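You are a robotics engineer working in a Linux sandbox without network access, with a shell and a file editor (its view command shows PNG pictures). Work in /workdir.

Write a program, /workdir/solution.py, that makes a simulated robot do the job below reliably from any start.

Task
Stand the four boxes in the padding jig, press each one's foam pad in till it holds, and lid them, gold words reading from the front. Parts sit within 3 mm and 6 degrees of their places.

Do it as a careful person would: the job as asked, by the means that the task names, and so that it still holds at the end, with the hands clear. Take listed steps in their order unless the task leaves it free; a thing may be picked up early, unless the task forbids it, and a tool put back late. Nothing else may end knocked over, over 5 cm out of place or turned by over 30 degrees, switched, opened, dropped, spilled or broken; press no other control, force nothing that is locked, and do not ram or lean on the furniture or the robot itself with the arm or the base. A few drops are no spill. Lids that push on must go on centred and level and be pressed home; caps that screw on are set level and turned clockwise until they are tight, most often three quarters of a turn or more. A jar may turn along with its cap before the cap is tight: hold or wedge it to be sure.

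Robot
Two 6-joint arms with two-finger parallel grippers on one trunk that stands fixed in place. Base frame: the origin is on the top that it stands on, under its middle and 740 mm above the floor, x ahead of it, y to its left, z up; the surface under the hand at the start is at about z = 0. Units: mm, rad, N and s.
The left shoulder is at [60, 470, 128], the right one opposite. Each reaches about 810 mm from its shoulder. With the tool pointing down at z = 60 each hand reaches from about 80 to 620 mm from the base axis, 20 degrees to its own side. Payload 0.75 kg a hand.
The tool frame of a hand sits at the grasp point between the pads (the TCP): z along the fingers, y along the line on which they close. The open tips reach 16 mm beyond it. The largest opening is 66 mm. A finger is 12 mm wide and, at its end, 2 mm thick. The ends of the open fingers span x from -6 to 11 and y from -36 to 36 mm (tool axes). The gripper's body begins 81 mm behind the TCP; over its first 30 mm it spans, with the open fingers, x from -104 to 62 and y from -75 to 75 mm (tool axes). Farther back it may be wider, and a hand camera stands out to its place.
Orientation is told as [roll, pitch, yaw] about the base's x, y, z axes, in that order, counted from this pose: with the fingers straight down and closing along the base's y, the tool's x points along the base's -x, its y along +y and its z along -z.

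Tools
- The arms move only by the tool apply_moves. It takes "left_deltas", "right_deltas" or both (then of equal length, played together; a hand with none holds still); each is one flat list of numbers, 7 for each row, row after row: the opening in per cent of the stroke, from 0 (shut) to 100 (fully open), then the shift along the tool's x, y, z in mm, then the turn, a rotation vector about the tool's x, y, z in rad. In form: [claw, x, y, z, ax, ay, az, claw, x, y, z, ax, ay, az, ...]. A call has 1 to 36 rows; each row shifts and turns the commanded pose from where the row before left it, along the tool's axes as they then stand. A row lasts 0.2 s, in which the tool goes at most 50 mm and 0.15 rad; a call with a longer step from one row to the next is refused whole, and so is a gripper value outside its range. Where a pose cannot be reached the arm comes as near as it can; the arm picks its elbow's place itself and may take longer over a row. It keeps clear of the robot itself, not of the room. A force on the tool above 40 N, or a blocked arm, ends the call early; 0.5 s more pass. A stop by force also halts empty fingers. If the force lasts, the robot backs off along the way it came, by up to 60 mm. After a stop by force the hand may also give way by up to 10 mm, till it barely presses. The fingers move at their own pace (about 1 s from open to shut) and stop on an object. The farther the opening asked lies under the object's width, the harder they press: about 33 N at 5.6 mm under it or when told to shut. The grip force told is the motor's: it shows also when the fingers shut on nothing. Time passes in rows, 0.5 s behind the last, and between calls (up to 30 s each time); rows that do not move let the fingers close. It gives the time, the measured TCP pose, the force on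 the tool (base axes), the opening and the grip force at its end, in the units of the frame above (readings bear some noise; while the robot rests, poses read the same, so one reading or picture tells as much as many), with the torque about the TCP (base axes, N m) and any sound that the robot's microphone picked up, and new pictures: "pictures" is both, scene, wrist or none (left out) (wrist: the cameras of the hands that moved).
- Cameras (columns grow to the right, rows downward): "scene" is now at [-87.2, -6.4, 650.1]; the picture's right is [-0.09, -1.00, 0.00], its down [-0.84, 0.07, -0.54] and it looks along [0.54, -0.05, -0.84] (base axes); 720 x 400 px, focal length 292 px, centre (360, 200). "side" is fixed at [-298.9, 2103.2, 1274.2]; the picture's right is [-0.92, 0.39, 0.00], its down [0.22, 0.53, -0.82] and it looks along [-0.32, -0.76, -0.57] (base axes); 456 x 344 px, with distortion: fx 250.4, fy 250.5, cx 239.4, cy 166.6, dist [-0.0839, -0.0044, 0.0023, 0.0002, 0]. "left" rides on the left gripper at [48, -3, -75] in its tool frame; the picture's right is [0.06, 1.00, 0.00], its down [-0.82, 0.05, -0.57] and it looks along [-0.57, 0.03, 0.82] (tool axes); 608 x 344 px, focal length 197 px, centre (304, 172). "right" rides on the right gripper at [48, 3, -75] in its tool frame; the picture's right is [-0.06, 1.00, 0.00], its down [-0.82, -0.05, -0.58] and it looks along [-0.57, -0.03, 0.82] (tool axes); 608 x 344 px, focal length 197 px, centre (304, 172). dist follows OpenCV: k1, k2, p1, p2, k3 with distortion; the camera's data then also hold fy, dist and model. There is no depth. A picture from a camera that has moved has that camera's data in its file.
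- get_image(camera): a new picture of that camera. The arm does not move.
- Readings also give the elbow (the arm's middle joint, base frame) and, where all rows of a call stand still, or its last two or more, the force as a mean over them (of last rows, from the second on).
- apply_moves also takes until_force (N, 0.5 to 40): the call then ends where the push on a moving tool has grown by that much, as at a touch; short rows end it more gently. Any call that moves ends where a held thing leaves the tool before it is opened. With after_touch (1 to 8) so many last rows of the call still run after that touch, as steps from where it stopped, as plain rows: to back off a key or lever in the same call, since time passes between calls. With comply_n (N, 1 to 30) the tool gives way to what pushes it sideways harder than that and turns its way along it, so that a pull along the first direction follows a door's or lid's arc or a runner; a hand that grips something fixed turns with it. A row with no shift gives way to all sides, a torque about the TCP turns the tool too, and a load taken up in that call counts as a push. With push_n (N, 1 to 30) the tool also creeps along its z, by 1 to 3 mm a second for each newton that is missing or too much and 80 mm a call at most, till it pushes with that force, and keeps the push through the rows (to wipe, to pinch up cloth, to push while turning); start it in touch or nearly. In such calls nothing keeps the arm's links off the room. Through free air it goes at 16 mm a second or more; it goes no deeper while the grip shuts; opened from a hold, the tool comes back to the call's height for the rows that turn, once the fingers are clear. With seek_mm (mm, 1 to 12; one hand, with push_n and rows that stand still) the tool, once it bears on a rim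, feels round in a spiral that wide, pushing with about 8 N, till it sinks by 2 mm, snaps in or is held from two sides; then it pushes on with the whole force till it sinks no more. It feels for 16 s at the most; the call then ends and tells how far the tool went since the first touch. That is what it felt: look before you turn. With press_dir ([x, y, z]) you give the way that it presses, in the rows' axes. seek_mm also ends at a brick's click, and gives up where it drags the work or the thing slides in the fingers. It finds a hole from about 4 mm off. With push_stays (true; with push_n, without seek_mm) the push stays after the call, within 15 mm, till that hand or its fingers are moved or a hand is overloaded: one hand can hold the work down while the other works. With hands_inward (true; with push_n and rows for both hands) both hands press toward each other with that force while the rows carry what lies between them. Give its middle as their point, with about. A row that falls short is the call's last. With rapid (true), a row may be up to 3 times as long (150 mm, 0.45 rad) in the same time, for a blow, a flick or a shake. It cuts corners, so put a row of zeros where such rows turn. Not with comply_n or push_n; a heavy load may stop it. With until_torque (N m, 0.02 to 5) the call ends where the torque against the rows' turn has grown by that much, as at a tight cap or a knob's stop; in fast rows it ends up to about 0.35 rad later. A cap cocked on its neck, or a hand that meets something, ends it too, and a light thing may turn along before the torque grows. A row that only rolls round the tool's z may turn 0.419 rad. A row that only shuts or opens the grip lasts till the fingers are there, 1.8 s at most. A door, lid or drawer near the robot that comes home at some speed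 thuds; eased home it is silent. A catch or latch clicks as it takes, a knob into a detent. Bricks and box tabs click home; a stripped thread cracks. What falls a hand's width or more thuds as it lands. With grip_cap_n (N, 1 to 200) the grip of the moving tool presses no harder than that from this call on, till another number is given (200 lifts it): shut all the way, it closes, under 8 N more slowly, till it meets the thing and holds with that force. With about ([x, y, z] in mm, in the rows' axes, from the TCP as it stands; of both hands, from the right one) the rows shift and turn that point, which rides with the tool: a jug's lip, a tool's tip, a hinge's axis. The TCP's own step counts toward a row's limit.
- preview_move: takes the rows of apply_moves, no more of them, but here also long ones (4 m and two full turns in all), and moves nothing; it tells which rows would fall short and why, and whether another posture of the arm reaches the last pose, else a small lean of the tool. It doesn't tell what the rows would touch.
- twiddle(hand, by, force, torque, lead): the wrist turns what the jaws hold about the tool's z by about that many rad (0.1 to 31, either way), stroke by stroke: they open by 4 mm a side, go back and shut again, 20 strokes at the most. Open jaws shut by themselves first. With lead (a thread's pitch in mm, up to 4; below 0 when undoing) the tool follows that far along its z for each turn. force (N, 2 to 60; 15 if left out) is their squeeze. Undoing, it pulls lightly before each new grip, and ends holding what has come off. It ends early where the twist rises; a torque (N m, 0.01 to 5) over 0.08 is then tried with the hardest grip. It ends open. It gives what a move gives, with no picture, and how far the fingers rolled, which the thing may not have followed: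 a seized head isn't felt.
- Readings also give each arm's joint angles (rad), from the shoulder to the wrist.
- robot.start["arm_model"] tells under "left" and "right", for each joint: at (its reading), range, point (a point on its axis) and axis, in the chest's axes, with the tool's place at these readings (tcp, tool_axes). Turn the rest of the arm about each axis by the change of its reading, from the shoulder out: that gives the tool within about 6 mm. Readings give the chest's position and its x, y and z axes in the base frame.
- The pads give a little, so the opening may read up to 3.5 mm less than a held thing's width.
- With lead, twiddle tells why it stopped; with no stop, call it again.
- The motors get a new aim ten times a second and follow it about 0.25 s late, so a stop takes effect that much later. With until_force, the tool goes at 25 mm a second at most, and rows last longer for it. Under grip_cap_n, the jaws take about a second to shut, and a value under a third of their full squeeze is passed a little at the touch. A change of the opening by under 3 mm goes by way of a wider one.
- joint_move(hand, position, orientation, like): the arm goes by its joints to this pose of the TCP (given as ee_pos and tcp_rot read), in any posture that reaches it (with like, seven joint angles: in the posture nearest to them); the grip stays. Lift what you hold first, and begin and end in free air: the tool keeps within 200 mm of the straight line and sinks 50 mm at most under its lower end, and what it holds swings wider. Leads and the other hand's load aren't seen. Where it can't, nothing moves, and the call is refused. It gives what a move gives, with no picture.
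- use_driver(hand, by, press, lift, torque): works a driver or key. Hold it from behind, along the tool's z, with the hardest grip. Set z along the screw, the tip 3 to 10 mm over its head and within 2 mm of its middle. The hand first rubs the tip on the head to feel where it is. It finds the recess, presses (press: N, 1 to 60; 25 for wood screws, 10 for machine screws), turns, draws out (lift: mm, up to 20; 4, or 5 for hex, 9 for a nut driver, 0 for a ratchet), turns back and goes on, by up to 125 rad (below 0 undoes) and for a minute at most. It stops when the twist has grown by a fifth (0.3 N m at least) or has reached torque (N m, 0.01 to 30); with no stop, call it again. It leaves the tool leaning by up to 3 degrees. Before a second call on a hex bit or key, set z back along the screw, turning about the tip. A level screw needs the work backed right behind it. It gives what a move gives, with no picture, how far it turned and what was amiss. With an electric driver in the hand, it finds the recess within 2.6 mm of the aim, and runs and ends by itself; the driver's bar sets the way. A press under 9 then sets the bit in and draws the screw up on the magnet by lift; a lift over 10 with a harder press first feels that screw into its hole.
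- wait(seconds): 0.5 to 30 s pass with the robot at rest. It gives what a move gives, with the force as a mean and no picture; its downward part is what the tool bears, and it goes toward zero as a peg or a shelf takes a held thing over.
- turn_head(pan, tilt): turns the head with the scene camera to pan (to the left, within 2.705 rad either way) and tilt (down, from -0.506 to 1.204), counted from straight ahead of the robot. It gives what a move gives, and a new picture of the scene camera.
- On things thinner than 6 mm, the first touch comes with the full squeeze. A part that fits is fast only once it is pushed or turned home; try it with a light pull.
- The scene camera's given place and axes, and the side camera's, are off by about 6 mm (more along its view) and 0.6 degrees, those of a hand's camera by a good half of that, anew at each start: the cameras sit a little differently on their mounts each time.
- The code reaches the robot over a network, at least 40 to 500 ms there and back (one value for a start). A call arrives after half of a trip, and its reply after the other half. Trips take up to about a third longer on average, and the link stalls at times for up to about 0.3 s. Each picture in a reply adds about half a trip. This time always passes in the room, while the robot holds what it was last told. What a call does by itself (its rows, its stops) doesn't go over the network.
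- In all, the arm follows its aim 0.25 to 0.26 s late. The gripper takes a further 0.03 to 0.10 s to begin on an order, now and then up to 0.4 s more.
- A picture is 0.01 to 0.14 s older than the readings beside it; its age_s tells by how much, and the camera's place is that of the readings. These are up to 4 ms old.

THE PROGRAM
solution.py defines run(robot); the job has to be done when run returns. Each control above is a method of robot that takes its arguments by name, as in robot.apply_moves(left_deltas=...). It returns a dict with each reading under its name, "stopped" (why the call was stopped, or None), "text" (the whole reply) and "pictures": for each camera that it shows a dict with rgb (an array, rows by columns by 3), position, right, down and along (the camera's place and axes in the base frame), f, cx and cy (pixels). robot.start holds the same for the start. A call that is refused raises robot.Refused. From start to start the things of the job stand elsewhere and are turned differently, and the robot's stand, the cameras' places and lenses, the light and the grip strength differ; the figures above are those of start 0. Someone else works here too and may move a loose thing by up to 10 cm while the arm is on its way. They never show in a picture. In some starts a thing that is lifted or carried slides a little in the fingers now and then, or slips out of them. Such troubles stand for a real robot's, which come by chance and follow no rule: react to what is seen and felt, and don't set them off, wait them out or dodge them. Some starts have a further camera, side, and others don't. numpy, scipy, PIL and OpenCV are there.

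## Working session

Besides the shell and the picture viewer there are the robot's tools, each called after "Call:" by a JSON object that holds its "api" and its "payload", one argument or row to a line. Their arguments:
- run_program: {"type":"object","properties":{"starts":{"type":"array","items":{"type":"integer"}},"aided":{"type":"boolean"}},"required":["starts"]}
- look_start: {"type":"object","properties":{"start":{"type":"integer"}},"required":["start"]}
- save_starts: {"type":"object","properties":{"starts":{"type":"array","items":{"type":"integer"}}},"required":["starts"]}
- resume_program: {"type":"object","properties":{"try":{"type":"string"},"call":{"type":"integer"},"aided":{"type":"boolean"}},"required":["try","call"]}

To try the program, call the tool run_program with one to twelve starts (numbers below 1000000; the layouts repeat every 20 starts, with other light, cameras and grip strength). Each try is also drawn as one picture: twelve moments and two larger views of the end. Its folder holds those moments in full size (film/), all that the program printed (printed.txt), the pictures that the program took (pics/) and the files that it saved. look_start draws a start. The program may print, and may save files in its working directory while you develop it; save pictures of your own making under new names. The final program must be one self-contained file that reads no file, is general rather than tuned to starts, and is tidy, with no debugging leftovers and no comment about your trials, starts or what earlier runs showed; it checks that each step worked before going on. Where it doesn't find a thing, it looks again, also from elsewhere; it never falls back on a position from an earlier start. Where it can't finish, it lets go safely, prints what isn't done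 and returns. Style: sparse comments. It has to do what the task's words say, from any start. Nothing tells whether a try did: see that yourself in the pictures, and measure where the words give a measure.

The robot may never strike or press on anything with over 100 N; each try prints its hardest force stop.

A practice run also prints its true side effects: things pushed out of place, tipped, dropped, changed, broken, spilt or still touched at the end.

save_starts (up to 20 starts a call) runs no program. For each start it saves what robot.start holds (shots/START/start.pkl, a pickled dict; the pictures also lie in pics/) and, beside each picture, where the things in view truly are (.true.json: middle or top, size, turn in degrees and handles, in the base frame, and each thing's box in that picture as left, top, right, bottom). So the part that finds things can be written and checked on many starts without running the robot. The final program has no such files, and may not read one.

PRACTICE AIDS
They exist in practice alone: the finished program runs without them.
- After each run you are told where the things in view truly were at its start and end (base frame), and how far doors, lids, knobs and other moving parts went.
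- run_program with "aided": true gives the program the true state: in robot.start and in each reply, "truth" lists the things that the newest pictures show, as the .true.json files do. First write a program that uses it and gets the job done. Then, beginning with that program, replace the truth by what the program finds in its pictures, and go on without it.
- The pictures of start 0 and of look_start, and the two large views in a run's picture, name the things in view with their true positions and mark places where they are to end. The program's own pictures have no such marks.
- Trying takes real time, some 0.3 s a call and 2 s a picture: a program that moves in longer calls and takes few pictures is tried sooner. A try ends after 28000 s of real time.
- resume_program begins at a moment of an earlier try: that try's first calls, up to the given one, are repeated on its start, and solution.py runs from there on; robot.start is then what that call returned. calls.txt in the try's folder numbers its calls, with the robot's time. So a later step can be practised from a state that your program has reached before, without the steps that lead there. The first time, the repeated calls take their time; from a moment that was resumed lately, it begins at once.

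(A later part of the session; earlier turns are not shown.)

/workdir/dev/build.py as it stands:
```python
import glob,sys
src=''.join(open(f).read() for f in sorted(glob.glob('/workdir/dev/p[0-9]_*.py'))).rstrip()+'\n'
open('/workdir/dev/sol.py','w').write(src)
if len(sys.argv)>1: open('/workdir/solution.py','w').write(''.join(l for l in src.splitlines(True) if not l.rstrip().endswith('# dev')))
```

```bash
cd /workdir; python3 dev/build.py final; cat dev/p1_base.py dev/p2_vision.py dev/p3_arm.py
```

```text
"""Stands four jewellery boxes in their jig, presses in the pads and puts on the lids."""
from contextlib import suppress
from itertools import product

import cv2
import numpy as np
from scipy.spatial.transform import Rotation

X, Y, Z = np.eye(3)
DEG = np.pi / 180
DOWN = np.diag([-1.0, 1.0, -1.0])

# Width, length, height. A lid's words stand upright toward its +y.
SIZES = {
    ('ring', 'box'): (50, 50, 34), ('earring', 'box'): (50, 80, 28),
    ('ring', 'pad'): (45, 45, 18), ('earring', 'pad'): (45, 75, 16),
    ('ring', 'lid'): (55.3, 55.3, 20), ('earring', 'lid'): (55.3, 85.3, 16),
    ('', 'jig'): (190, 194.2, 17),
}
POCKETS = [('earring', -45, 39.5), ('earring', 45, 39.5), ('ring', -45, -52.3), ('ring', 45, -52.3)]
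POCKET_PLAY = 4.3
POCKET_DEPTH = 8.0
WALL = 2.0


def unit(v):
    return v / np.linalg.norm(v, axis=-1, keepdims=True)


def turn(vector):
    return cv2.Rodrigues(np.asarray(vector, float))[0]


def turn_of(R):
    return Rotation.from_matrix(R).as_rotvec()


def frame(R=np.eye(3), p=(0, 0, 0)):
    T = np.eye(4)
    T[:3, :3], T[:3, 3] = R, p
    return T


def inv(T):
    return frame(T[:3, :3].T, -T[:3, :3].T @ T[:3, 3])


def carry(T, points):
    return np.asarray(points, float) @ T[:3, :3].T + T[:3, 3]


def shifted(T, d):
    return frame(T[:3, :3], T[:3, 3] + d)


def nudged(T, step):
    return frame(turn(step[3:]) @ T[:3, :3], T[:3, 3] + step[:3])


def gap(A, B):
    """The shift and the turn that take A to B."""
    return np.r_[B[:3, 3] - A[:3, 3], turn_of(B[:3, :3] @ A[:3, :3].T)]


def ramp(v, a, b):
    return np.clip((v - a) / (b - a), 0, 1)


def wrap(angle, period=2 * np.pi):
    return (angle + period / 2) % period - period / 2


# ---------------------------------------------------------------- models

RED, WOOD, DARK, GREY = range(4)
CORNERS = np.array([[x, y, z] for x in (-1, 1) for y in (-1, 1) for z in (-1, 1)], float)


def edge_points(a, b, face1, face2, pocket=False, spacing=2.0):
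    """Rows of: point, tangent, the normals of the two faces that meet there, pocket flag."""
    length = np.linalg.norm(b - a)
    t = np.linspace(1.5, length - 1.5, max(2, int(length / spacing))) / length
    rest = np.r_[(b - a) / length, face1, face2, pocket]
    return np.c_[a + t[:, None] * (b - a), np.tile(rest, (len(t), 1))]


def rim_points(centre, half, up, pocket=False):
    rows = []
    for across, along in ((X, Y), (Y, X)):
        for s in (-1, 1):
            mid = centre + s * across * (across[:2] @ half)
            reach = along * (along[:2] @ half)
            rows.append(edge_points(mid - reach, mid + reach, up, -s * across, pocket))
    return rows


class Part:
    def __init__(self, style, kind, pose):
        self.style, self.kind, self.key, self.pose = style, kind, (style, kind), pose
        self.size = np.array(SIZES[self.key], float)
        self.half = h = self.size / 2
        self.colour = {'pad': DARK, 'jig': WOOD}.get(kind, RED)
        self.mouth = {'box': 1, 'lid': -1}.get(kind, 0)
        self.spread, self.basis = np.zeros(6), np.eye(3)
        self.held = self.astray = False
        self.shown = self.found = self.known = 0.0
        self.slack, self.checked = 3.0, False
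        rows = []
        for i in range(3):
            e, f, g = np.roll(np.eye(3), -i, 0)
            for s in (-1, 1):
                for t in (-1, 1):
                    mid = (s * f + t * g) * h
                    rows.append(edge_points(mid - e * h, mid + e * h, s * f, t * g))
        self.solids, self.hollows = [(np.zeros(3), h)], []
        if self.mouth:
            self.hollows = [(self.mouth * Z * h, h[:2] - WALL)]
            self.solids = [(n * (h - WALL / 2), h + abs(n) * (WALL / 2 - h))
                           for n in (X, -X, Y, -Y, -self.mouth * Z)]
        if kind == 'jig':
            self.hollows = [(np.array([x, y, h[2]]), np.add(SIZES[name, 'box'][:2], POCKET_PLAY) / 2)
                            for name, x, y in POCKETS]
        for centre, opening in self.hollows:
            rows += rim_points(centre, opening, Z * np.sign(centre[2]), kind == 'jig')
        self.edges = np.vstack(rows)

    def __str__(self):
        return f'{self.style} {self.kind}'.strip()

    @property
    def p(self):
        return self.pose[:3, 3]

    @property
    def R(self):
        return self.pose[:3, :3]

    @property
    def upright(self):
        return self.R[2, 2] > 0.8

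    @property
    def up(self):
        """The normal of the face that lies on top."""
        k = np.argmax(abs(self.R[2]))
        return self.R[:, k] * np.sign(self.R[2, k])

    def corners(self):
        return carry(self.pose, CORNERS * self.half)

    def distance(self, points):
        d = abs(carry(inv(self.pose), points)) - self.half
        return np.linalg.norm(np.maximum(d, 0), axis=1) + np.minimum(d.max(1), 0)

    def hides(self, eye, points, grow):
        back = inv(self.pose)
        o = carry(back, eye)
        d = carry(back, points) - o
        d[abs(d) < 1e-9] = 1e-9
        hidden = np.zeros(len(points), bool)
        for centre, half in self.solids:
            a, b = (centre - half - grow - o) / d, (centre + half + grow - o) / d
            near, far = np.minimum(a, b).max(1), np.maximum(a, b).min(1)
            hidden |= (near < far) & (near > 0) & (near < 1)
        return hidden


class Fingers(Part):
    """The sharp edges of the open fingers, in the tool frame."""

    def __init__(self, pose, width):
        super().__init__('ring', 'pad', pose)
        self.solids, rows = [], []
        for s in (-1, 1):
            for a, b, out in (((9.7, 2, 12), (17.3, 17.8, -25), X), ((-2.7, -0.2, 8), (-19.3, 4.2, -40), -X)):
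                a, b = (np.add(p, Y * width / 2) * (1, s, 1) for p in (a, b))
                sight = unit(np.array([48, 0, -75]) - a)
                out = unit(np.cross(sight, b - a)) * np.sign(np.cross(sight, b - a) @ (out + out[0] * s * Y))
                rows.append(edge_points(a, b, out + 0.5 * sight, out - 0.5 * sight))
        self.edges = np.vstack(rows)


# ---------------------------------------------------------------- pictures

def sample(image, uv):
    uv = np.asarray(uv, np.float32) - np.float32(0.5)
    return cv2.remap(image, uv[..., 0], uv[..., 1], cv2.INTER_LINEAR, borderMode=cv2.BORDER_REPLICATE)


def colour_classes(rgb):
    """How red, how wooden (or golden) and how dark each pixel is."""
    r, g, b = cv2.split(rgb)
    red = ramp((r - g) / (r + g + 10), 0.2, 0.34) * ramp(r - g, 10, 22)
    wood = ramp((g - b) / (g + b + 10), 0.07, 0.13) * ramp(g - b, 8, 16) * ramp(r - g, -6, 4) * (1 - red)
    dark = ramp(np.maximum(np.maximum(r, g), b), 85, 55) * (1 - red) * (1 - wood)
    return cv2.merge([red, wood, dark])


class View:
    def __init__(self, picture):
        rgb = picture['rgb'].astype(np.float32)
        few = rgb[::4, ::4].reshape(-1, 3)
        top = few.max(1)
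        grey = few[(top > 75) & (top < 240) & (few.min(1) > 0.74 * top)]
        if len(grey) > 200:
            tone = np.median(grey, 0)
            rgb = rgb * np.clip(150 / tone.mean(), 0.7, 1.4) * (tone.mean() / tone) ** 0.8
        self.rgb = rgb.astype(np.float32)
        self.classes = colour_classes(cv2.GaussianBlur(self.rgb, (0, 0), 0.5))
        r, g, b = cv2.split(self.rgb)
        self.gold = ramp((g - b) / (r + 20), 0.04, 0.22) * ramp(r - b, 25, 50)
        self.f = picture['f']
        self.centre = np.array([picture['cx'], picture['cy']])
        self.shape = rgb.shape[:2]
        axes = np.stack([picture['right'], picture['down'], picture['along']], 1)
        self.pose = frame(Rotation.from_matrix(axes).as_matrix(), picture['position'])
        self.blind = np.zeros(self.shape, np.uint8)

    @property
    def eye(self):
        return self.pose[:3, 3]

    def project(self, points):
        c = (np.asarray(points, float) - self.eye) @ self.pose[:3, :3]
        return self.f * c[..., :2] / np.maximum(c[..., 2:], 1) + self.centre

    def rays(self, uv):
        xy = (np.asarray(uv, float) - self.centre) / self.f
        return np.concatenate([xy, np.ones_like(xy[..., :1])], -1) @ self.pose[:3, :3].T

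    def on_plane(self, uv, z):
        d = self.rays(uv)
        return self.eye + d * (z - self.eye[2]) / np.minimum(d[..., 2:], -1e-3)

    def open_at(self, uv, margin=3):
        h, w = self.shape
        inside = (uv > margin).all(1) & (uv < (w - margin, h - margin)).all(1)
        u, v = np.clip(uv, 0, (w - 1, h - 1)).astype(int).T
        return inside & (self.blind[v, u] == 0)

    def move(self, pose, parts):
        for part in parts:
            if part.held:
                part.pose = pose @ inv(self.pose) @ part.pose
        self.pose = pose


class Outline:
    """The points on a part's edges that a view should show, with their normals in the picture."""

    def __init__(self, view, part, others):
        e = part.edges
        points = carry(part.pose, e[:, :3])
        tangent, f1, f2 = (e[:, i:i + 3] @ part.R.T for i in (3, 6, 9))
        to_eye = unit(view.eye - points)
        c1, c2 = (f1 * to_eye).sum(1), (f2 * to_eye).sum(1)
        pocket = e[:, 12] > 0
        crease = (c1 > 0) & (c2 > 0) & ~pocket
        uv = view.project(points)
        keep = ((c1 > 0) | (c2 > 0)) & view.open_at(uv) & ((points - view.eye) @ view.pose[:3, 2] > 20)
        scale = view.f / np.linalg.norm(view.eye - points, axis=1)
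        keep &= ~crease | (np.minimum(c1, c2) * part.size.min() * scale > 5)
        if part.mouth:
            on_rim = (e[:, 2] * part.mouth > part.half[2] - 0.1)
            keep &= ~(crease & on_rim)
        if pocket.any():
            keep &= ~pocket | (scale > 0.6)
        along = view.project(points + tangent) - uv
        normal = unit(along + 1e-9)[:, ::-1] * (1, -1)
        inward = view.project(points - np.where(((c1 > c2) | pocket)[:, None], f2, f1)) - uv
        normal *= np.where((inward * normal).sum(1) > 0, -1, 1)[:, None]
        index = np.flatnonzero(keep)
        for other in [part] + [o for o in others if o is not part]:
            if len(index) and not (other.kind == 'jig' and (other is part or part.held)):
                near_points = points[index] + to_eye[index] * (0.3 if other is part else 2.5)
                hidden = other.hides(view.eye, near_points, -0.1 if other is part else 1.2)
                if other is not part and other.colour == part.colour:
                    beyond = view.eye + 2000 * view.rays(uv[index] + 1.5 * normal[index])
                    hidden |= other.hides(view.eye, beyond, 1.0) & ~crease[index]
                index = index[~hidden]
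        self.part, self.local, self.uv, self.normal = part, e[index, :3], uv[index], normal[index]
        self.pocket, self.crease = pocket[index], crease[index]
        self.weight = np.minimum(1, np.linalg.norm(along[index], axis=1) * 2 / 3)
        self.along = unit(along[index] + 1e-9)

    def search(self, view, reach):
        """For each point the nearest fitting edge along the normal: its offset and its quality."""
        k = np.arange(-reach - 4, reach + 4.01, 0.5)
        line = self.uv[:, None] + k[None, :, None] * self.normal[:, None]
        rgb = sum(sample(view.rgb, line + s * self.along[:, None]) for s in (-1, 0, 1)) / 3
        classes = sample(view.classes, line)
        own = classes[..., self.part.colour]
        n = len(k)

        def at(a, px):
            return a[:, 8 + int(2 * px):n - 8 + int(2 * px)]

        light = rgb.sum(2) + 20
        step = at(light, -1) / at(light, 1) - 1
        both = at(own, -2) * at(own, 2)
        contrast = np.linalg.norm(at(rgb, -1.5) - at(rgb, 1.5), axis=2)
        fit = np.maximum(at(own, -1), at(own, -2)) * (1 - at(own, 2)) * ramp(contrast, 10, 30)
        if self.part.colour == WOOD:
            fit = fit * (1 - at(classes[..., RED], 2)) * (1 - at(classes[..., DARK], 2))
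        even = ramp(abs(at(light, -1.5) / at(light, -4) - 1), 0.2, 0.06)
        fit = np.where(self.pocket[:, None], both * ramp(step, 0.03, 0.16) * even, fit)
        fit = np.where(self.crease[:, None], both * ramp(abs(step), 0.06, 0.3), fit)
        slope = np.linalg.norm(at(rgb, -0.5) - at(rgb, 0.5), axis=2)
        offsets = k[8:-8]
        merit = fit * np.sqrt(slope) * np.exp(-0.5 * (offsets / reach) ** 2)
        best = merit.argmax(1)
        row = np.arange(len(best))
        window = best[:, None] + 8 + np.arange(-4, 5)
        profile = rgb[row[:, None], window]
        change = (np.diff(profile, axis=1) * (profile[:, -2] - profile[:, 1])[:, None]).sum(2)
        change = np.maximum(change - 0.25 * change.max(1, keepdims=True), 0) + 1e-9
        fine = change @ np.arange(-1.75, 1.8, 0.5) / change.sum(1)
        quality = fit[row, best] * np.where(self.crease, 0.3, np.where(self.pocket, 0.6, 1))
        return offsets[best] + fine, quality


def shift_scores(view, outlines, reach, stride):
    """How well the outlines match the colours for each shift of the picture."""
    steps = np.arange(-reach, reach + 0.1, stride)
    shifts = np.stack(np.meshgrid(steps, steps), -1).reshape(-1, 2)
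    score = np.zeros(len(shifts))
    for o in outlines:
        use = np.flatnonzero(~o.pocket & ~o.crease)[::2]
        if len(use):
            mask = np.ascontiguousarray(view.classes[..., o.part.colour]) * (view.blind == 0)
            uv, n = o.uv[use, None] + shifts, max(1.5, stride) * o.normal[use, None]
            score += o.weight[use] @ np.maximum(sample(mask, uv - n) - sample(mask, uv + n), -0.3)
    return shifts, score


def aim_view(view, parts, reach):
    """Turns the view till the standing parts roughly lie on their colours."""
    start, best = view.pose, (-np.inf, view.pose)
    for yaw in (0, -2.5 * DEG, 2.5 * DEG):
        view.move(nudged(start, np.r_[0, 0, 0, 0, 0, yaw]), parts)
        shifts, score = shift_scores(view, [Outline(view, p, parts) for p in parts if not p.held], reach, 2)
        score *= 1 - 0.15 * (shifts ** 2).sum(1) / reach ** 2 - abs(yaw)
        du, dv = shifts[score.argmax()] / view.f / 1.15
        if score.max() > best[0]:
            best = score.max(), view.pose @ frame(turn([dv, -du, 0]))
    view.move(best[1], parts)


def fit_edges(view, parts, spread, reaches=(6, 4, 2.5, 2), only=None):
    """Fits the view's pose (within spread) and those of the parts (within theirs) to the edges.

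    Leaves in each part how much of its outline was looked for, and the share that was found.
    """
    used = parts if only is None else only
    prior = np.concatenate([spread] + [p.spread for p in used])
    free = prior > 0
    moved = np.zeros(len(prior))
    for reach in reaches:
        found = []
        for i, part in enumerate(used):
            o = Outline(view, part, parts)
            part.shown, part.found = 0.0, 0.0
            if len(o.uv) > 3:
                offset, quality = o.search(view, reach)
                found.append((i, o, o.uv + offset[:, None] * o.normal, quality))
        for _ in range(3):
            H = np.diag(1 / np.maximum(prior, 1e-6) ** 2)
            g = -H @ moved
            for i, o, target, quality in found:
                part = o.part
                points = carry(part.pose, o.local)
                c = (points - view.eye) @ view.pose[:3, :3]
                miss = ((target - view.project(points)) * o.normal).sum(1)
                a = np.c_[o.normal, -(o.normal * c[:, :2]).sum(1) / c[:, 2]] * view.f / c[:, 2:]
                a = a @ view.pose[:3, :3].T
                J = np.c_[-a, -np.cross(points - view.eye, a), a @ part.basis,
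                          np.cross(points - part.p, a) @ part.basis]
                J[:, :6] *= not part.held
                w = o.weight * quality / (1 + (miss / (0.3 * reach)) ** 2) ** 2
                where = np.r_[0:6, 6 * i + 6:6 * i + 12]
                H[np.ix_(where, where)] += (J.T * w) @ J
                g[where] += (J.T * w) @ miss
                plain = o.weight * ~o.crease * ~o.pocket
                part.shown = plain.sum()
                part.found = plain @ ((abs(miss) < 1.2) & (quality > 0.3)) / max(part.shown, 1e-6)
            step = np.zeros(len(prior))
            step[free] = np.linalg.solve(H[np.ix_(free, free)], g[free])
            moved += step
            for i, part in enumerate(used):
                part.pose = nudged(part.pose, (step[6 * i + 6:6 * i + 12].reshape(2, 3) @ part.basis.T).ravel())
            view.move(nudged(view.pose, step[:6]), parts)


# ---------------------------------------------------------------- kinematics

JOINTS = [0, 1, 3, 4, 5, 6]


class Chain:
    def __init__(self, model, chest):
        self.at, self.limits, self.points, self.axes = (
            np.array(model[key], float)[JOINTS] for key in ('at', 'range', 'point', 'axis'))
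        self.axes = unit(self.axes)
        self.tool = frame(Rotation.from_matrix(np.array(model['tool_axes']).T).as_matrix(), model['tcp'])
        self.chest = chest

    def forward(self, q):
        T, axes, points = self.chest, [], []
        for axis, point, angle in zip(self.axes, self.points, q - self.at):
            axes.append(T[:3, :3] @ axis)
            points.append(carry(T, point))
            R = turn(axis * angle)
            T = T @ frame(R, point - R @ point)
        T = T @ self.tool
        return T, np.c_[np.cross(axes, T[:3, 3] - points), axes].T, np.array(points)

    def inverse(self, goal, q):
        """The joint angles near q for a pose, and the error that is left (mm)."""
        weights = np.r_[1, 1, 1, 200, 200, 200]
        for _ in range(40):
            T, J, _ = self.forward(q)
            error, J = gap(T, goal) * weights, J * weights[:, None]
            if np.linalg.norm(error) < 0.02:
                break
            step = np.linalg.solve(J.T @ J + 9 * np.eye(6), J.T @ error)
            q = np.clip(q + step * min(1, 0.4 / abs(step).max()), *self.limits.T)
        return q, np.linalg.norm(error)
```

```bash
cd /workdir; cat dev/p4_find.py
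```

```text
# ---------------------------------------------------------------- finding things

LINING_DEPTH = 12.0
BENCH = ((55, 600), (-530, 530))
ON_BENCH = np.array([1, 1, 0, 0, 0, 0.017])
ANY_WAY = np.array([1, 1, 1, 0.03, 0.03, 0.03])


def rests(style, kind):
    """The ways a part can lie: its tilt, and the yaw after which it looks the same."""
    flat = np.pi / 2 if style == 'ring' else np.pi
    ways = [(np.eye(3), flat)]
    if kind != 'pad':
        ways.append((turn(Y * np.pi), flat))
    ways.append((turn(Y * np.pi / 2), np.pi if kind == 'pad' else 2 * np.pi))
    if (style, kind) == ('earring', 'box'):
        ways.append((turn(X * np.pi / 2), 2 * np.pi))
    return ways


def lying(part, R, xy):
    return frame(R, (xy[0], xy[1], abs(R[2]) @ part.half))


def fill(view, points, origin, size, fine=3):
    image = np.zeros((size[1] * fine, size[0] * fine), np.uint8)
    uv = np.clip(((view.project(points) - origin) * fine - 0.5) * 8, -1e6, 1e6)
    cv2.fillConvexPoly(image, cv2.convexHull(uv.astype(np.int32)), 255, cv2.LINE_8, 3)
    return image


def sketch(view, part, origin, size):
    """The part's silhouette in a window of the picture, and where in it its own colour shows."""
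    whole = own = fill(view, part.corners(), origin, size)
    if part.kind == 'box' and carry(inv(part.pose), view.eye)[2] > part.half[2]:
        square = CORNERS[::2] * np.r_[part.half[:2] - WALL, 0]
        rim, lining = (fill(view, carry(part.pose, square + Z * (part.half[2] - depth)), origin, size)
                       for depth in (0, LINING_DEPTH))
        face = fill(view, part.corners()[CORNERS[:, 2] > 0], origin, size)
        own = np.where(face, 150, whole).astype(np.uint8) & ~(rim & lining)
    return [cv2.resize(m, tuple(size), interpolation=cv2.INTER_AREA).astype(np.float32) / 255 for m in (whole, own)]


def window(image, origin, size):
    shift = np.float32([[1, 0, -origin[0]], [0, 1, -origin[1]]])
    return cv2.warpAffine(image, shift, tuple(size), flags=cv2.INTER_NEAREST)


def box_round(uv, margin):
    origin = np.floor(uv.min(0) - margin).astype(int)
    return origin, (np.ceil(uv.max(0) + margin).astype(int) - origin).tolist()


def read_marks(view, part):
    """How well a lid's print, or a pad's slit or holes, fit for each way the part may be turned."""
    x, y = np.meshgrid(np.arange(-21, 21.1, 0.5), np.arange(-21, 21.1, 0.5))
    scores = []
    for quarter in range(0, 4, 1 if part.style == 'ring' else 2):
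        pose = part.pose @ frame(turn(Z * quarter * np.pi / 2))
        uv = view.project(carry(pose, np.stack([x, y, 0 * x + part.half[2]], -1)))
        shown = view.open_at(uv.reshape(-1, 2), 0).reshape(x.shape)
        if part.kind == 'lid':
            seen = sample(view.gold, uv)
            mark = (np.hypot(x, y - 10.5) < 5.5) | ((abs(x) < 15) & (abs(y + 6.5) < 3.5))
        else:
            light = soften(sample(view.rgb, uv).mean(2))
            seen = 1 - light / cv2.morphologyEx(light + 1e-3, cv2.MORPH_CLOSE, np.ones((13, 13)))
            slit, holes = (abs(x) < 13) & (abs(y) < 1.6), np.hypot(abs(x) - 11, abs(y) - 18) < 2
            mark = slit if part.style == 'ring' else holes
        fits = (shown & mark).sum() > 0.4 * mark.sum()
        scores.append((np.corrcoef(seen[shown] + 1e-9 * x[shown], mark[shown])[0, 1] if fits else 0, pose))
    return max(scores, key=lambda s: s[0])


def soften(image):
    return cv2.GaussianBlur(image, (0, 0), 0.7)


def likeness(view, part, shown, usable):
    """How much of its colour in the picture the part explains, and how much it should."""
    origin, size = box_round(view.project(part.corners()), 4)
    whole, own = sketch(view, part, origin, size)
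    own = soften(own)
    seen, usable = window(shown, origin, size), window(usable, origin, size)
    halo = cv2.dilate(whole, np.ones((5, 5))) * (1 - own) ** 2
    if own.sum() < 0.75 * whole.sum():
        own *= np.clip((usable * own * seen).sum() / ((usable * own ** 2).sum() + 1e-6), 0.7, 1.3)
    score = (usable * (own * (2 * seen - own) - 0.3 * halo * seen ** 2)).sum()
    if part.colour == RED:
        pixel = np.linalg.norm(part.p - view.eye) / view.f
        gold = (window(view.gold, origin, size) * cv2.erode(whole, np.ones((5, 5)))).sum() * pixel ** 2
        if (gold > 30) != (part.kind == 'lid' and part.R[2, 2] > 0.9):
            score *= 0.6
    return score, (usable * own ** 2).sum() + 1e-6


def best_part(view, shown, usable, blob, kinds, others):
    """The part that best explains a blob of colour, or None."""
    uv = np.argwhere(blob)[:, ::-1] + 0.5
    middle = view.on_plane(uv.mean(0), 15)
    guesses = []
    for style, kind in kinds:
        part = Part(style, kind, np.eye(4))
        for tilt, period in rests(style, kind):
            tries = []
            for yaw in np.arange(0, period - 0.01, 10 * DEG):
                part.pose = lying(part, turn(Z * yaw) @ tilt, middle)
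                origin, size = box_round(view.project(part.corners()), 3)
                whole, own = sketch(view, part, origin, size)
                own = soften(own)
                corner, span = box_round(uv, np.array(size) * 0.6)
                halo = cv2.dilate(whole, np.ones((5, 5))) * (1 - own) ** 2
                seen, use = window(shown, corner, span), window(usable, corner, span)
                score = (cv2.matchTemplate(seen * use, 2 * own - 0.3 * halo, cv2.TM_CCORR)
                         - cv2.matchTemplate(use, own ** 2, cv2.TM_CCORR))
                _, top, _, place = cv2.minMaxLoc(score)
                xy = view.on_plane(view.project(part.p) + corner + place - origin, part.p[2])
                tries.append((top, style, kind, lying(part, part.R, xy)))
            guesses += sorted(tries, key=lambda g: -g[0])[:3 if period > 4 else 1]
    best, top = None, max(g[0] for g in guesses)
    for score, style, kind, pose in guesses:
        if score > max(0.6 * top, 0):
            part = Part(style, kind, pose)
            part.spread = np.array([6, 6, 0, 0, 0, 0.15])
            rough = likeness(view, part, shown, usable)
            fit_edges(view, others + [part], np.zeros(6), (3, 2), [part])
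            score, area = likeness(view, part, shown, usable)
            if score < 0.9 * rough[0]:
                part.pose, (score, area) = pose, rough
            part.match = score / area
            part.score = score * (1 if part.R[2, 2] > 0.9 or kind == 'box' else 0.85)
            if best is None or part.score > best.score:
                best = part
    return best


def pixels(view):
    h, w = view.shape
    return np.stack(np.meshgrid(np.arange(w) + 0.5, np.arange(h) + 0.5), -1)


def bench_mask(view):
    p = view.on_plane(pixels(view), 10)
    (x0, x1), (y0, y1) = BENCH
    return p, (p[..., 0] > x0) & (p[..., 0] < x1) & (p[..., 1] > y0) & (p[..., 1] < y1) & (view.blind == 0)


def blobs(mask):
    count, labels, stats, _ = cv2.connectedComponentsWithStats(mask.astype(np.uint8))
    return [labels == i for i in 1 + np.argsort(-stats[1:, cv2.CC_STAT_AREA])[:8]]


def find_jig(view):
    ground, bench = bench_mask(view)
    wood = ((view.classes[..., WOOD] > 0.5) & bench).astype(np.uint8)
    for blob in blobs(cv2.morphologyEx(wood, cv2.MORPH_OPEN, np.ones((3, 3)))):
        centre, sides, angle = cv2.minAreaRect(ground[blob][:, :2].astype(np.float32))
        if 165 < min(sides) and max(sides) < 235:
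            jig = Part('', 'jig', np.eye(4))
            jig.pose = lying(jig, turn(Z * (wrap(angle * DEG, np.pi / 2) - np.pi / 2)), centre)
            jig.spread = np.array([10, 10, 0, 0, 0, 0.1])
            fit_edges(view, [jig], np.zeros(6), (5, 3, 2))
            if jig.found > 0.5:
                return jig
    return None


class Leaflet:
    """The sheet that leans behind the jig: a wedge, with x from its foot backward."""
    HALF_WIDTH, HEIGHT, DEPTH, LEAN = 210, 265, 195, 0.5

    def __init__(self, pose):
        self.pose = pose

    def corners(self):
        return carry(self.pose, [(x, s * (self.HALF_WIDTH + 8), z) for s in (-1, 1) for x, z in
                                 ((-3, 0), (self.HEIGHT * self.LEAN, self.HEIGHT + 15), (self.DEPTH, 0))])

    def distance(self, points):
        x, y, z = carry(inv(self.pose), points).T
        return np.max([(z * self.LEAN - x) * 0.9, abs(y) - self.HALF_WIDTH, z - self.HEIGHT, x - self.DEPTH], 0)


def find_leaflet(view):
    """Looks for the pale sheet's outline."""
    light = soften(view.rgb.min(2))
    w, h, lean = Leaflet.HALF_WIDTH, Leaflet.HEIGHT, Leaflet.LEAN
    up = unit(np.array([lean, 0, 1]))
    rim = [(Y * y, up) for y in np.linspace(15 - w, w - 15, 16)]
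    rim += [(np.array([z * lean, s * w, z]), -s * Y) for s in (-1, 1) for z in np.linspace(10, h - 10, 12)]
    points, inward = np.array(rim).transpose(1, 0, 2)
    places = np.stack(np.meshgrid(np.arange(380, 600, 4.0), np.arange(-300, 300, 5.0), [0]), -1).reshape(-1, 1, 3)
    best = 0.4, None
    for yaw in np.arange(-20, 20.1, 2) * DEG:
        R = turn(Z * yaw)
        inner, outer = (sample(light, view.project(places + (points + s * inward) @ R.T)) for s in (5, -7))
        score = np.clip((inner - outer) / 25, -1, 1).mean(1)
        if score.max() > best[0]:
            best = score.max(), Leaflet(frame(R, places[score.argmax(), 0]))
    return best[1]


def find_parts(view, known, leaflet):
    """The boxes, lids and pads that lie on the bench in a view, besides the known ones."""
    ground, bench = bench_mask(view)
    h, w = view.shape
    r, g, b = cv2.split(view.rgb)
    red = ramp((r - g) / (r + g + 10), 0.03, 0.42) * ramp((g - b) / (abs(r - g) + 1), 0.8, 0.3)
    red = np.maximum(red, np.minimum(cv2.morphologyEx(red, cv2.MORPH_CLOSE, np.ones((7, 7))), 3 * view.gold))
    usable = (view.blind == 0).astype(np.float32)
    if leaflet:
        bench &= fill(view, leaflet.corners(), (0, 0), (w, h), 1) == 0
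    for part in known:
        if part.kind != 'jig':
            usable *= 1 - sketch(view, part, (0, 0), (w, h))[0]
    found = []
    for shown, names in ((red, ('box', 'lid')), (view.classes[..., DARK], ('pad',))):
        kinds = [key for key in SIZES if key[1] in names]
        shown = soften(shown)
        left = (shown > 0.2) & bench
        while True:
            left &= cv2.erode(usable, np.ones((3, 3))) > 0.7
            blob = next(iter(blobs(left)), None)
            if blob is None or blob.sum() < 60:
                break
            part = None
            if np.ptp(ground[blob], axis=0).max() < 280:
                part = best_part(view, shown, usable, blob, kinds, known + found)
            before = left.sum()
            if part and part.match > 0.55 and (part.colour == RED or part.found > 0.6):
                found.append(part)
                usable *= 1 - sketch(view, part, (0, 0), (w, h))[0]
                left &= usable > 0.7
            if left.sum() == before:
                left[blob] = False
    return found


def cast(part, R, p, eye, rays):
    """For each of some poses and each ray: how far off the ray meets the part, and which colour it meets."""
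    half = part.half.astype(np.float32)[:, None, None]
    o = np.einsum('kji,kj->ik', R, eye - p).astype(np.float32)[..., None]
    d = R.transpose(2, 0, 1).astype(np.float32) @ rays.T.astype(np.float32) + np.float32(1e-9)
    middle, extent = -o / d, half / abs(d)
    near, far = (middle - extent).max(0), (middle + extent).min(0)
    x, y, z = o + near * d
    hollow = np.zeros(near.shape, bool)
    for centre, opening in part.hollows:
        hollow |= (abs(x - centre[0]) < opening[0]) & (abs(y - centre[1]) < opening[1]) & (z * centre[2] > 0)
    lining = hollow & (o[2] + far * d[2] < half[2] - LINING_DEPTH) & (part.kind == 'box')
    return np.where((near < far) & (near > 0), np.where(hollow, far, near), np.inf), np.where(lining, GREY, part.colour)


class Surplus:
    """How much better each colour fits the pixels of a view than what the known things would show."""

    def __init__(self, view, known, leaflet):
        self.view, self.rays = view, unit(view.rays(pixels(view)))
        self.depth, colour = np.full(view.shape, 2000.0), np.full(view.shape, GREY)
        for part in known:
            near = cv2.dilate(fill(view, part.corners(), (0, 0), view.shape[::-1], 1), np.ones((3, 3))) > 0
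            depth, shown = cast(part, part.R[None], part.p[None], view.eye, self.rays[near])
            colour[near] = np.where(depth[0] < self.depth[near], shown[0], colour[near])
            self.depth[near] = np.minimum(depth[0], self.depth[near])
        seen = view.classes.copy()
        red = cv2.morphologyEx(seen[..., RED], cv2.MORPH_CLOSE, np.ones((15, 15)))
        gold = np.minimum(red, seen[..., WOOD]) * (cv2.blur(seen[..., RED], (25, 25)) > 0.55)
        seen += gold[..., None] * (1, -1, 0)
        seen = np.dstack([seen, 1 - seen.sum(2)])
        ground, usable = bench_mask(view)
        if leaflet:
            usable &= carry(inv(leaflet.pose), ground)[..., 0] < 0
        self.gain = (seen - np.take_along_axis(seen, colour[..., None], 2)) * usable[..., None]

    def near(self, points, colour, radius=10):
        """The mean gain of a colour round each of some points."""
        scale = self.view.f / np.linalg.norm(points.mean(0) - self.view.eye)
        image = cv2.GaussianBlur(self.gain[..., colour].astype(np.float32), (0, 0), radius * scale)
        uv = self.view.project(points)
        return sample(image, uv[None])[0] * self.view.open_at(uv, 0)

    def rater(self, part, place):
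        """A function that tells which area (mm2) poses of a part near a place would explain."""
        way = place - self.view.eye
        scale = self.view.f / np.linalg.norm(way)
        stride = max(1, int(4 * scale))
        rays, gain, depth = (a[::stride, ::stride] for a in (self.rays, self.gain, self.depth))
        use = (np.linalg.norm(np.cross(rays, way), axis=2) < np.linalg.norm(part.half) + 25) & gain.any(2)
        rays, depth = rays[use], depth[use]
        gain = gain[use] * (rays @ self.view.pose[:3, 2:3]) ** 3 * (stride / scale) ** 2

        def rate(R, p):
            near, colour = cast(part, R, p, self.view.eye, rays)
            return ((near < depth) * np.where(colour == GREY, gain[:, GREY], gain[:, part.colour])).sum(1)

        return rate


def find_stray(key, surpluses, known, place):
    """Looks for a part in any attitude near a place, in views from several sides."""
    part, random = Part(*key, np.eye(4)), np.random.default_rng(0)
    grid = np.array(list(product(range(-120, 121, 8), range(-120, 121, 8), range(10, 75, 8)))) + place * (1, 1, 0)
    place = grid[sum(surplus.near(grid, part.colour) for surplus in surpluses).argmax()]
    raters = [surplus.rater(part, place) for surplus in surpluses]

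    def rate(R, p):
        sunk = (abs(R[:, 2]) @ part.half - p[:, 2]).clip(0)
        return np.concatenate([sum(rater(R[i:i + 100], p[i:i + 100]) for rater in raters)
                               for i in range(0, len(p), 100)]) - 40 * sunk

    flips = Rotation.create_group('O').as_matrix()
    R, p = Rotation.random(3000, random).as_matrix(), place + random.normal(0, 9, (3000, 3))
    for i, size in enumerate(np.geomspace(5, 0.5, 18)):
        best = np.argsort(-rate(R, p))[:int(6 + 60 * 0.8 ** i)]
        steps = random.normal(0, size, (len(best), 30, 6)) * (np.arange(30) > 0)[:, None]
        tries = Rotation.from_rotvec(steps[..., 3:].reshape(-1, 3) / 25).as_matrix() @ np.repeat(R[best], 30, 0)
        tries[1::6] = tries[1::6] @ random.choice(flips, len(tries) // 6)
        places = (p[best, None] + steps[..., :3]).reshape(-1, 3)
        fittest = rate(tries, places).reshape(-1, 30).argmax(1) + 30 * np.arange(len(best))
        R, p = tries[fittest], places[fittest]
    best = rate(R, p).argmax()
    flip = turn(Y * np.pi * (part.kind != 'box' and R[best, 2, 2] < 0))
    part.pose, part.spread, part.astray = frame(R[best] @ flip, p[best]), ANY_WAY, True
    found = shown = 0
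    for surplus in surpluses * 2:
        fit_edges(surplus.view, known + [part], np.zeros(6), (4, 2.5), [part])
        found, shown = found + part.found * part.shown, shown + part.shown
    part.score = rate(part.R[None], part.p[None])[0] / len(surpluses)
    part.found = found / max(shown, 1)
    return part
```

```bash
cd /workdir; cat dev/p5_hand.py dev/p6_bench.py
```

```text
# ---------------------------------------------------------------- hands

STROKE = 66.0
TIP = 16.0
# Joint travel that ends each approach, so that friction always holds the arm back the same way.
RUN_UP = np.array([30, 45, 40, 30, -30, 45]) / 1000
BACKLASH = np.array([4, 15, 12, 0, 7, 0]) / 1000
ERROR_WEIGHTS = np.array([0.008, 0.01, 0.01, 0.025, 0.025, 0.04, 6, 6, 2.5]) ** 2
# A finger's outline: x, the distance outward from its pad, z.
FINGER = np.array([(-1.5, -0.3, 16.5), (10, -0.3, 16.5), (10, 2.2, 16.5), (17.3, 17.8, -25), (26, 22.5, -44.5),
                   (23, 23.5, -57), (-3, -0.3, 8), (-19.3, 4, -40), (-26, 5.5, -58)])
# The rail, the camera, the bracket opposite to it, the fingers' roots and the wrist.
BODY = np.vstack([list(product(*ranges)) for ranges in (
    ((-35, 0, 35), range(-75, 76, 25), (-81, -112)), ((48, 63), (-14, 14), (-73, -100)),
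    ((-60, -85, -106), (-26, 0, 26), (-98, -148)), ((-27, 27), (-58, -35, 35, 58), (-55,)),
    ((-35, 35), (-35, 35), (-160, -220)))])


class Trouble(Exception):
    """A step didn't go as planned; part is the one whose place is in doubt."""

    def __init__(self, text, part=None):
        super().__init__(text)
        self.part = part


def finger_points(opening, back=(0, 4, 8, 14, 22, 32, 45, 60)):
    return np.array([(x, s * (opening / 2 + y), TIP - b) for s in (-1, 1) for b in back
                     for y in (0, 2 + 0.43 * min(b, 50)) for x in np.linspace(-3 - 0.3 * b, 11 + 0.2 * b, 4)])


HAND = np.vstack([BODY, finger_points(STROKE)])


def rising(tool):
    """The steepest way up along which the fingers clear what lies between them."""
    return unit(Z - tool[:3, 1] * tool[2, 1])


def downward(yaw, tilt=0.0):
    """Fingers down; a positive tilt lowers the camera's side."""
    return turn(Z * yaw) @ DOWN @ turn(-Y * tilt)


class Hand:
    """An arm. Poses are true ones, in the bench's frame, but for `read` and `command`."""

    def __init__(self, robot, side):
        self.robot, self.side = robot, side
        start = robot.start
        self.chain = Chain(start['arm_model'][side], frame(np.array(start['chest axes']).T, start['chest position']))
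        self.shoulder = carry(self.chain.chest, self.chain.points[1])
        self.camera = None
        self.error = np.zeros(9)
        self.lag = np.zeros(6)
        self.visited, self.visits = np.zeros(3), 0
        self.opening = STROKE
        self.load, self.grip, self.seen_from = None, np.eye(4), None
        self.parked = self.synced = False
        self.heard = ''
        self.note(start)
        self.command = self.read

    def note(self, reply):
        side = self.side
        R = Rotation.from_euler('xyz', reply[side + '_tcp_rot']).as_matrix()
        self.read = frame(R @ DOWN, reply[side + '_ee_pos'])
        self.q = np.array(reply[side + '_joint angles'])[JOINTS]
        self.width = reply[side + '_gripper_width']
        self.picture = (reply.get('pictures') or {}).get(side)
        self.heard += reply.get('heard') or ''
        self.reply = reply
        if self.load:
            self.load.pose = self.pose @ self.grip

    def sensitivity(self, q):
        return np.c_[self.chain.forward(q)[1], np.eye(6, 3)]

    @property
    def pose(self):
        return nudged(self.read, self.sensitivity(self.q) @ self.error)

    def learn(self, pose):
        """Explains a seen pose of the tool by the least change of joint offsets."""
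        H = self.sensitivity(self.q)
        miss = gap(self.read, pose) - H @ self.error
        self.error += ERROR_WEIGHTS * (H.T @ np.linalg.solve((H * ERROR_WEIGHTS) @ H.T, miss))
        self.seen_from = pose

    def solve(self, goal):
        q = np.array([0, 0.1, 1.3, 0, 1.6, 0])
        wrist = goal[:3, 3] - 200 * goal[:3, 2] - self.shoulder
        q[0] = np.arctan2(wrist[1], wrist[0]) * self.chain.axes[0, 2]
        T, J, _ = self.chain.forward(q)
        twist = T[:3, :3].T @ goal[:3, :3]
        q[5] = np.arctan2(twist[1, 0] - twist[0, 1], twist[0, 0] + twist[1, 1]) * (J[3:, 5] @ T[:3, 2])
        return self.chain.inverse(goal, q)

    def ease(self, goal):
        """How comfortably the arm reaches a pose; below 0 it doesn't."""
        order = self.order_for(goal)
        q, error = self.solve(order)
        slack = np.minimum(q - self.chain.limits[:, 0], self.chain.limits[:, 1] - q) - 0.17
        room = min(self.own_room(order), self.own_room(self.chain.forward(q - RUN_UP)[0]))
        return -1 if error > 0.5 else min(slack.min(), q[2] - 0.36, q[4] - 0.3, (room - 2) / 60)

    def own_room(self, order):
        """How far a commanded pose keeps from the mast and from the arm's own foot."""
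        points = carry(order, HAND)
        foot = np.interp(points[:, 2], (70, 96, 205, 230), (124, 106, 106, 0))
        return min((np.linalg.norm(points[:, :2] - self.shoulder[:2], axis=1) - foot).min(),
                   np.linalg.norm(points[:, :2], axis=1).min() - 35)

    def order_for(self, goal):
        q = self.solve(goal)[0]
        H = self.sensitivity(q)
        q = q - np.clip(np.linalg.lstsq(H[:, :6], H @ self.error, rcond=None)[0], -0.25, 0.25)
        return nudged(goal, -self.sensitivity(q) @ (self.error + np.r_[self.lag, 0, 0, 0]))

    def route(self, a, b):
        """Poses on a straight line, the tool turning the way that its joints allow."""
        qa, qb = self.solve(a)[0], self.solve(b)[0]
        middle = self.chain.forward((qa + qb) / 2)[0]
        span = max(np.linalg.norm(gap(a, b)[:3]) / 40, 2 * np.linalg.norm(gap(a, middle)[3:]) / 0.13)
        count = int(span + 2.5)
        pace = np.minimum(np.minimum(np.arange(count) + 1, count - np.arange(count)), 2)
        poses = []
        for t in np.cumsum(pace)[:-1] / pace.sum():
            R = self.chain.forward(qa + t * (qb - qa))[0][:3, :3]
            poses.append(frame(R, a[:3, 3] + t * (b[:3, 3] - a[:3, 3])))
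        return poses + [b]

    def play(self, orders, **options):
        """Moves through commanded poses. Tells whether the arm went all the way."""
        rows = []
        for order in orders:
            step = gap(self.command, order)
            count = int(max(np.linalg.norm(step[:3]) / 48, np.linalg.norm(step[3:]) / 0.145)) + 1
            for _ in range(count):
                new = nudged(self.command, step / count)
                d = inv(self.command) @ new
                rows.append(([100 * self.opening / STROKE, *d[:3, 3], *turn_of(d[:3, :3])], new))
                self.command = new
        self.parked = False
        pictures = options.pop('pictures', 'none')
        for i in range(0, len(rows), 36):
            deltas = [float(v) for row, _ in rows[i:i + 36] for v in row]
            last = i + 36 >= len(rows)
            self.note(self.robot.apply_moves(**{self.side + '_deltas': deltas}, **options,
                                             pictures=pictures if last else 'none'))
            short = any('out of reach' in key for key in self.reply)
            if short or self.reply['stopped'] or 'push_n' in options:
                self.command = self.read
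                self.synced = False
            if self.load and ('left the tool' in (self.reply['stopped'] or '') or not self.holds()):
                raise Trouble(f'the {self.load} slipped out of the fingers', self.let_go())
            if short or self.reply['stopped']:
                return False
        return True

    def holds(self):
        return abs(self.width + 1 - abs(self.grip[1, :3]) @ self.load.size) < 4

    def take(self, part, grip):
        self.load, self.grip = part, grip
        part.held, part.astray, part.slack = True, False, 2.0
        if not self.holds():
            raise Trouble(f'the fingers did not close on the {part}', self.let_go())

    def let_go(self):
        part, self.load = self.load, None
        part.held, part.slack = False, 2.0
        return part

    def shift(self, d, rows=1, **options):
        return self.play([shifted(self.command, np.multiply(d, (i + 1) / rows)) for i in range(rows)], **options)

    def lift(self, height, **options):
        """Goes straight up, after taking up the play of the joints that turn back."""
        J = self.chain.forward(self.q)[1]
        travel = np.linalg.solve(J, np.r_[0, 0, height, 0, 0, 0])
        start = nudged(self.command, J @ (-np.sign(RUN_UP) * BACKLASH * (travel * np.sign(RUN_UP) < -0.005)))
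        return self.play([shifted(start, Z * height * t) for t in (0, 0.2, 0.55, 1)], **options)

    def jump(self, order):
        """Goes to a commanded pose by the joints, which also makes the command known again."""
        like = np.insert(self.solve(order)[0], 2, 0)
        angles = Rotation.from_matrix(order[:3, :3] @ DOWN).as_euler('xyz')
        with suppress(self.robot.Refused):
            self.note(self.robot.joint_move(hand=self.side, position=order[:3, 3].tolist(),
                                            orientation=angles.tolist(), like=like.tolist()))
            self.command, self.synced = order, True

    def draw_in(self):
        """Raises the arm from the shoulder and folds it, which it can do from any posture."""
        folded = np.array([self.q[0], 0.1, 1.3, 0, 1.74, self.q[5]])
        for q in (0.8 * self.q + 0.2 * folded - np.array([0, 0.15, 0, 0, 0, 0]), folded):
            self.jump(self.chain.forward(q)[0])
        self.lag = np.zeros(6)

    def approach(self, goal, via=(), **options):
        """Comes down on a pose, and learns how far the joints trail."""
        if not self.synced:
            self.jump(self.command)
        order = self.order_for(goal)
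        above = self.chain.forward(self.solve(order)[0] - RUN_UP)[0]
        above = nudged(order, gap(self.chain.forward(self.solve(order)[0])[0], above))
        orders, at = [], self.command
        for stop in [self.order_for(pose) for pose in via] + [above]:
            orders += self.route(at, stop)
            at = stop
        orders += [nudged(above, gap(above, order) * t) for t in (0, 0.25, 0.5, 0.75, 1, 1)]
        if not self.play(orders, **options):
            raise Trouble(f'the {self.side} arm was held up')
        lag = np.linalg.solve(self.chain.forward(self.q)[1], gap(order, self.read))
        self.visits = self.visits + 1 if np.linalg.norm(goal[:3, 3] - self.visited) < 45 else 1
        self.visited = goal[:3, 3]
        if abs(lag).max() < 0.06:
            self.lag += max(0.9 / self.visits, 0.3) * (lag - self.lag)
        else:
            self.synced = False

    def set_opening(self, opening, force=200, **options):
        self.opening = float(np.clip(opening, 0, STROKE))
        self.play([self.command], grip_cap_n=force, **options)

    def fresh_picture(self):
        if self.picture is None:
            self.play([self.command], pictures='wrist')
        return self.picture

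    def calibrate(self):
        """Finds the camera's place on the hand from the edges of the open fingers."""
        view = View(self.fresh_picture())
        view.classes[..., DARK] = ramp(view.rgb.max(2), 105, 70) * (1 - view.classes[..., :DARK].sum(2))
        given, best = view.pose, 0.6
        for guess in np.vstack([np.zeros(3), 4 * np.eye(3), -4 * np.eye(3)]):
            fingers = Fingers(self.read, STROKE)
            view.pose = shifted(given, guess)
            fit_edges(view, [fingers], np.array([3, 3, 3, 0.006, 0.006, 0.006]), (12, 8, 5, 3, 2))
            if fingers.found > best:
                best, self.camera = fingers.found, inv(self.read) @ view.pose
            if best > 0.88:
                break
        return best > 0.8

    def view(self):
        view = View(self.fresh_picture())
        pose = self.pose
        view.pose = pose @ self.camera
        h, w = view.shape
        for s in (-1, 1):
            uv = view.project(carry(pose, (FINGER + Y * self.width / 2) * (1, s, 1)))
            base = np.vstack([uv[[4, -1]], (w * (0.5 + s), uv[4, 1]), (w * (0.5 + s), 2 * h)])
            for outline in (uv, base):
                cv2.fillConvexPoly(view.blind, cv2.convexHull(outline.round().astype(np.int32)), 1)
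        view.blind = cv2.dilate(view.blind, np.ones((7, 7)))
        return view


# ---------------------------------------------------------------- the bench

HEAD_POSES = [(0, 1.05), (0.3, 1.15), (-0.3, 1.15), (0, 0.9)]
PARK = np.array([230, 450, 260])
IN_HAND = np.array([0, 0.3, 0, 0.003, 0, 0.004])
SLIDING = np.array([1, 0, 1, 0, 0.04, 0])
SLIDES = [(0, 0, 0), (0, 0, 0), (0, 3, 0), (0, 6, 0), (3.5, 2, 0), (-3.5, 2, 0), (0, 2, 12), (0, 2, -12),
          (7, 2, 0), (-7, 2, 0), (0, 2, 24), (0, 2, -24)]


def squared(grip):
    """The nearest pose in which a part lies flat between the fingers."""
    across = grip[:3, np.argmax(abs(grip[1, :3]))]
    return frame(turn(np.cross(across * np.sign(across[1]), Y)) @ grip[:3, :3], grip[:3, 3] * (1, 0, 1))


class Bench:
    """What is known of the things, and the moves that keep clear of them."""

    def __init__(self, robot):
        self.robot = robot
        self.hands = [Hand(robot, side) for side in ('left', 'right')]
        self.jig = self.leaflet = None
        self.loose, self.filled = [], {}
        self.setbacks = 0

    @property
    def placed(self):
        return [part for (pocket, _), part in self.filled.items() if (pocket, 'box') in self.filled]

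    @property
    def things(self):
        return ([self.jig] if self.jig else []) + self.loose + self.placed

    def clearance(self, points, but=()):
        gaps = [part.distance(points).min() for part in self.things if part not in but and not part.held]
        return min(gaps + [self.headroom(points)])

    def headroom(self, points):
        return self.leaflet.distance(points).min() if self.leaflet else np.inf

    def raised(self, hand, pose, toward):
        """The pose, lifted clear of what stands on the way to another."""
        hanging = CORNERS * hand.load.half if hand.load else np.zeros((0, 3))
        points = np.vstack([finger_points(hand.opening), BODY, carry(hand.grip, hanging)])
        way = np.linspace(pose[:3, 3], toward[:3, 3], 12) * (1, 1, 0)
        tops = [part.corners()[:, 2].max() for part in self.things if not part.held and part.distance(way).min() < 100]
        return shifted(pose, Z * max(0, max(tops + [20]) + 26 - carry(pose, points)[:, 2].min()))

    def travel(self, hand, goal, **options):
        """Takes the hand to a pose: up, across and down."""
        self.make_way(hand)
        start, via = hand.pose, []
        if np.linalg.norm(gap(start, goal) * (1, 1, 0, 60, 60, 60)) > 15:
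            a, b = self.raised(hand, start, goal), self.raised(hand, goal, start)
            ways = [[a, b]]
            for y, x in product((0, 100), (280, 220)):
                middle = (x, (a[1, 3] + b[1, 3]) / 2 + y * np.sign(hand.shoulder[1]), max(a[2, 3], b[2, 3], 110))
                ways.append([a, frame(a[:3, :3], middle), frame(b[:3, :3], middle), b])
            best = -np.inf
            for way in ways:
                room = min(min(self.headroom(carry(T, BODY)), hand.own_room(T))
                           for u, v in zip(way, way[1:]) for T in hand.route(u, v))
                if room > best + 3:
                    best, via = room, way
                if best > 15:
                    break
            via = via[:-1] if b[2, 3] - goal[2, 3] < 12 else via
        hand.approach(goal, via, **options)

    def make_way(self, hand):
        for other in self.hands:
            if other is not hand and not other.parked and self.jig:
                self.park(other)

    def park(self, hand, **options):
        goal = frame(DOWN, PARK * (1, np.sign(hand.shoulder[1]), 1))
        up = self.raised(hand, hand.pose, goal)
        back = frame(up[:3, :3], (np.clip(up[0, 3], 200, 300), goal[1, 3] * 0.6, max(up[2, 3], 170)))
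        hand.approach(goal, [up, back], **options)
        hand.parked = True

    def lacking(self, parts):
        """The kinds of which there are too few, if these are the loose parts."""
        keys = [part.key for part in parts + list(self.filled.values())]
        return [key for key in SIZES if key[0] for _ in range(2 - keys.count(key))]

    def survey(self):
        """Finds the parts that lie flat on the bench, with the head's camera. Gives the best view."""
        best = None
        for pan, tilt in HEAD_POSES:
            view = View(self.robot.turn_head(pan=pan, tilt=tilt)['pictures']['scene'])
            if self.jig:
                self.jig.spread = np.zeros(6)
                fit_edges(view, [self.jig], np.array([4, 4, 4, 0.004, 0.004, 0.004]), (4, 2.5, 2))
            self.jig = self.jig or find_jig(view)
            self.leaflet = self.leaflet or find_leaflet(view)
            if self.jig is None:
                continue
            found, parts = find_parts(view, [self.jig] + self.placed, self.leaflet), []
            for part in sorted(found, key=lambda part: -part.match):
                depth = -min(other.distance(carry(part.pose, part.edges[:, :3])).min() for other in parts + [self.jig])
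                if part.key in self.lacking(parts) and depth < 6:
                    parts.append(part)
            wrong = len(self.lacking(parts)) + len(found) - len(parts)
            if best is None or wrong < best[0]:
                best, self.loose = (wrong, view), parts
            if wrong == 0 and self.leaflet:
                break
        if best is None:
            raise Trouble('the jig was not found')
        return best[1]

    def get_bearings(self, hand):
        """Looks down on the jig from well above, where even a large error of the arm shows."""
        side = np.sign(hand.shoulder[1])
        hand.opening = STROKE
        for dx, dy, z in ((-80, 100, 160), (-60, 130, 130), (-90, 60, 200)):
            hand.seen_from, hand.error = None, np.zeros(9)
            place = np.array([self.jig.p[0] + dx, side * max(side * self.jig.p[1] + dy, 20), z])
            self.travel(hand, frame(DOWN, place), pictures='wrist')
            if self.look(hand) and self.jig.found > 0.6:
                return
        raise Trouble(f'the {hand.side} camera does not see the jig')

    def follow_load(self, hand, view, parts):
        """Finds how the load lies in the fingers now: it may have slid or swung."""
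        part, tool = hand.load, view.pose @ inv(hand.camera)
        part.basis, part.spread = tool[:3, :3], IN_HAND + part.slack * SLIDING
        start, best = tool @ squared(hand.grip), (0.5, None)
        for i, (x, z, pitch) in enumerate(SLIDES):
            part.pose = start if i == 0 else tool @ frame(turn(Y * pitch * DEG), (x, 0, z)) @ inv(tool) @ start
            fit_edges(view, parts, np.zeros(6), (5, 3, 2, 2), [part])
            if part.found > best[0] + 0.06 * (i > 0):
                best = part.found, inv(tool) @ part.pose
            if best[0] > (0.92 if part.slack > 1 else part.known - 0.08) or (i > 5 and best[0] > 0.7):
                break
            part.spread = IN_HAND + 3 * SLIDING
        part.found = best[0] if best[1] is not None else 0
        if part.found:
            hand.grip, part.slack, part.known = best[1], 1.0, best[0]
        part.pose = tool @ hand.grip

    def look(self, hand):
        """Fits the hand's pose, its load and the things near it to the hand's picture."""
        view = hand.view()
        pose = hand.pose
        moved = 400 if hand.seen_from is None else np.linalg.norm(gap(hand.seen_from, pose) * (1, 1, 1, 99, 99, 99))
        parts = [part for part in self.things if np.linalg.norm(part.p - pose[:3, 3]) < 200 + pose[2, 3]
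                 or part is self.jig]
        standing = [part for part in parts if not part.held]
        before = [part.pose for part in standing]
        for part in self.things:
            part.shown = part.found = 0.0
            freedom = 0.5 * ANY_WAY if part.astray else ON_BENCH * (part is not self.jig)
            part.basis, part.spread = np.eye(3), part.slack * freedom
        if moved > 60:
            aim_view(view, parts, 40 if hand.seen_from is None else 24)
        spread = np.clip(moved / 40, 1, 8) * np.array([1, 1, 1, 0.006, 0.006, 0.006])
        fit_edges(view, parts, spread, (10, 6, 4, 2.5, 2) if moved > 60 else (5, 3, 2, 2), standing)
        sure = sum(part.shown * part.found for part in standing if part.found > 0.4) > 25
        if hand.load:
            self.follow_load(hand, view, parts)
        if sure:
            hand.learn(view.pose @ inv(hand.camera))
        if hand.load:
            hand.load.pose = hand.pose @ hand.grip
        for part, old in zip(standing, before):
            if not sure or part.found < 0.6 or part.shown < 25:
                part.pose = old
            elif part.shown > 50:
                part.slack = 0.4
        return view if sure else None
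```

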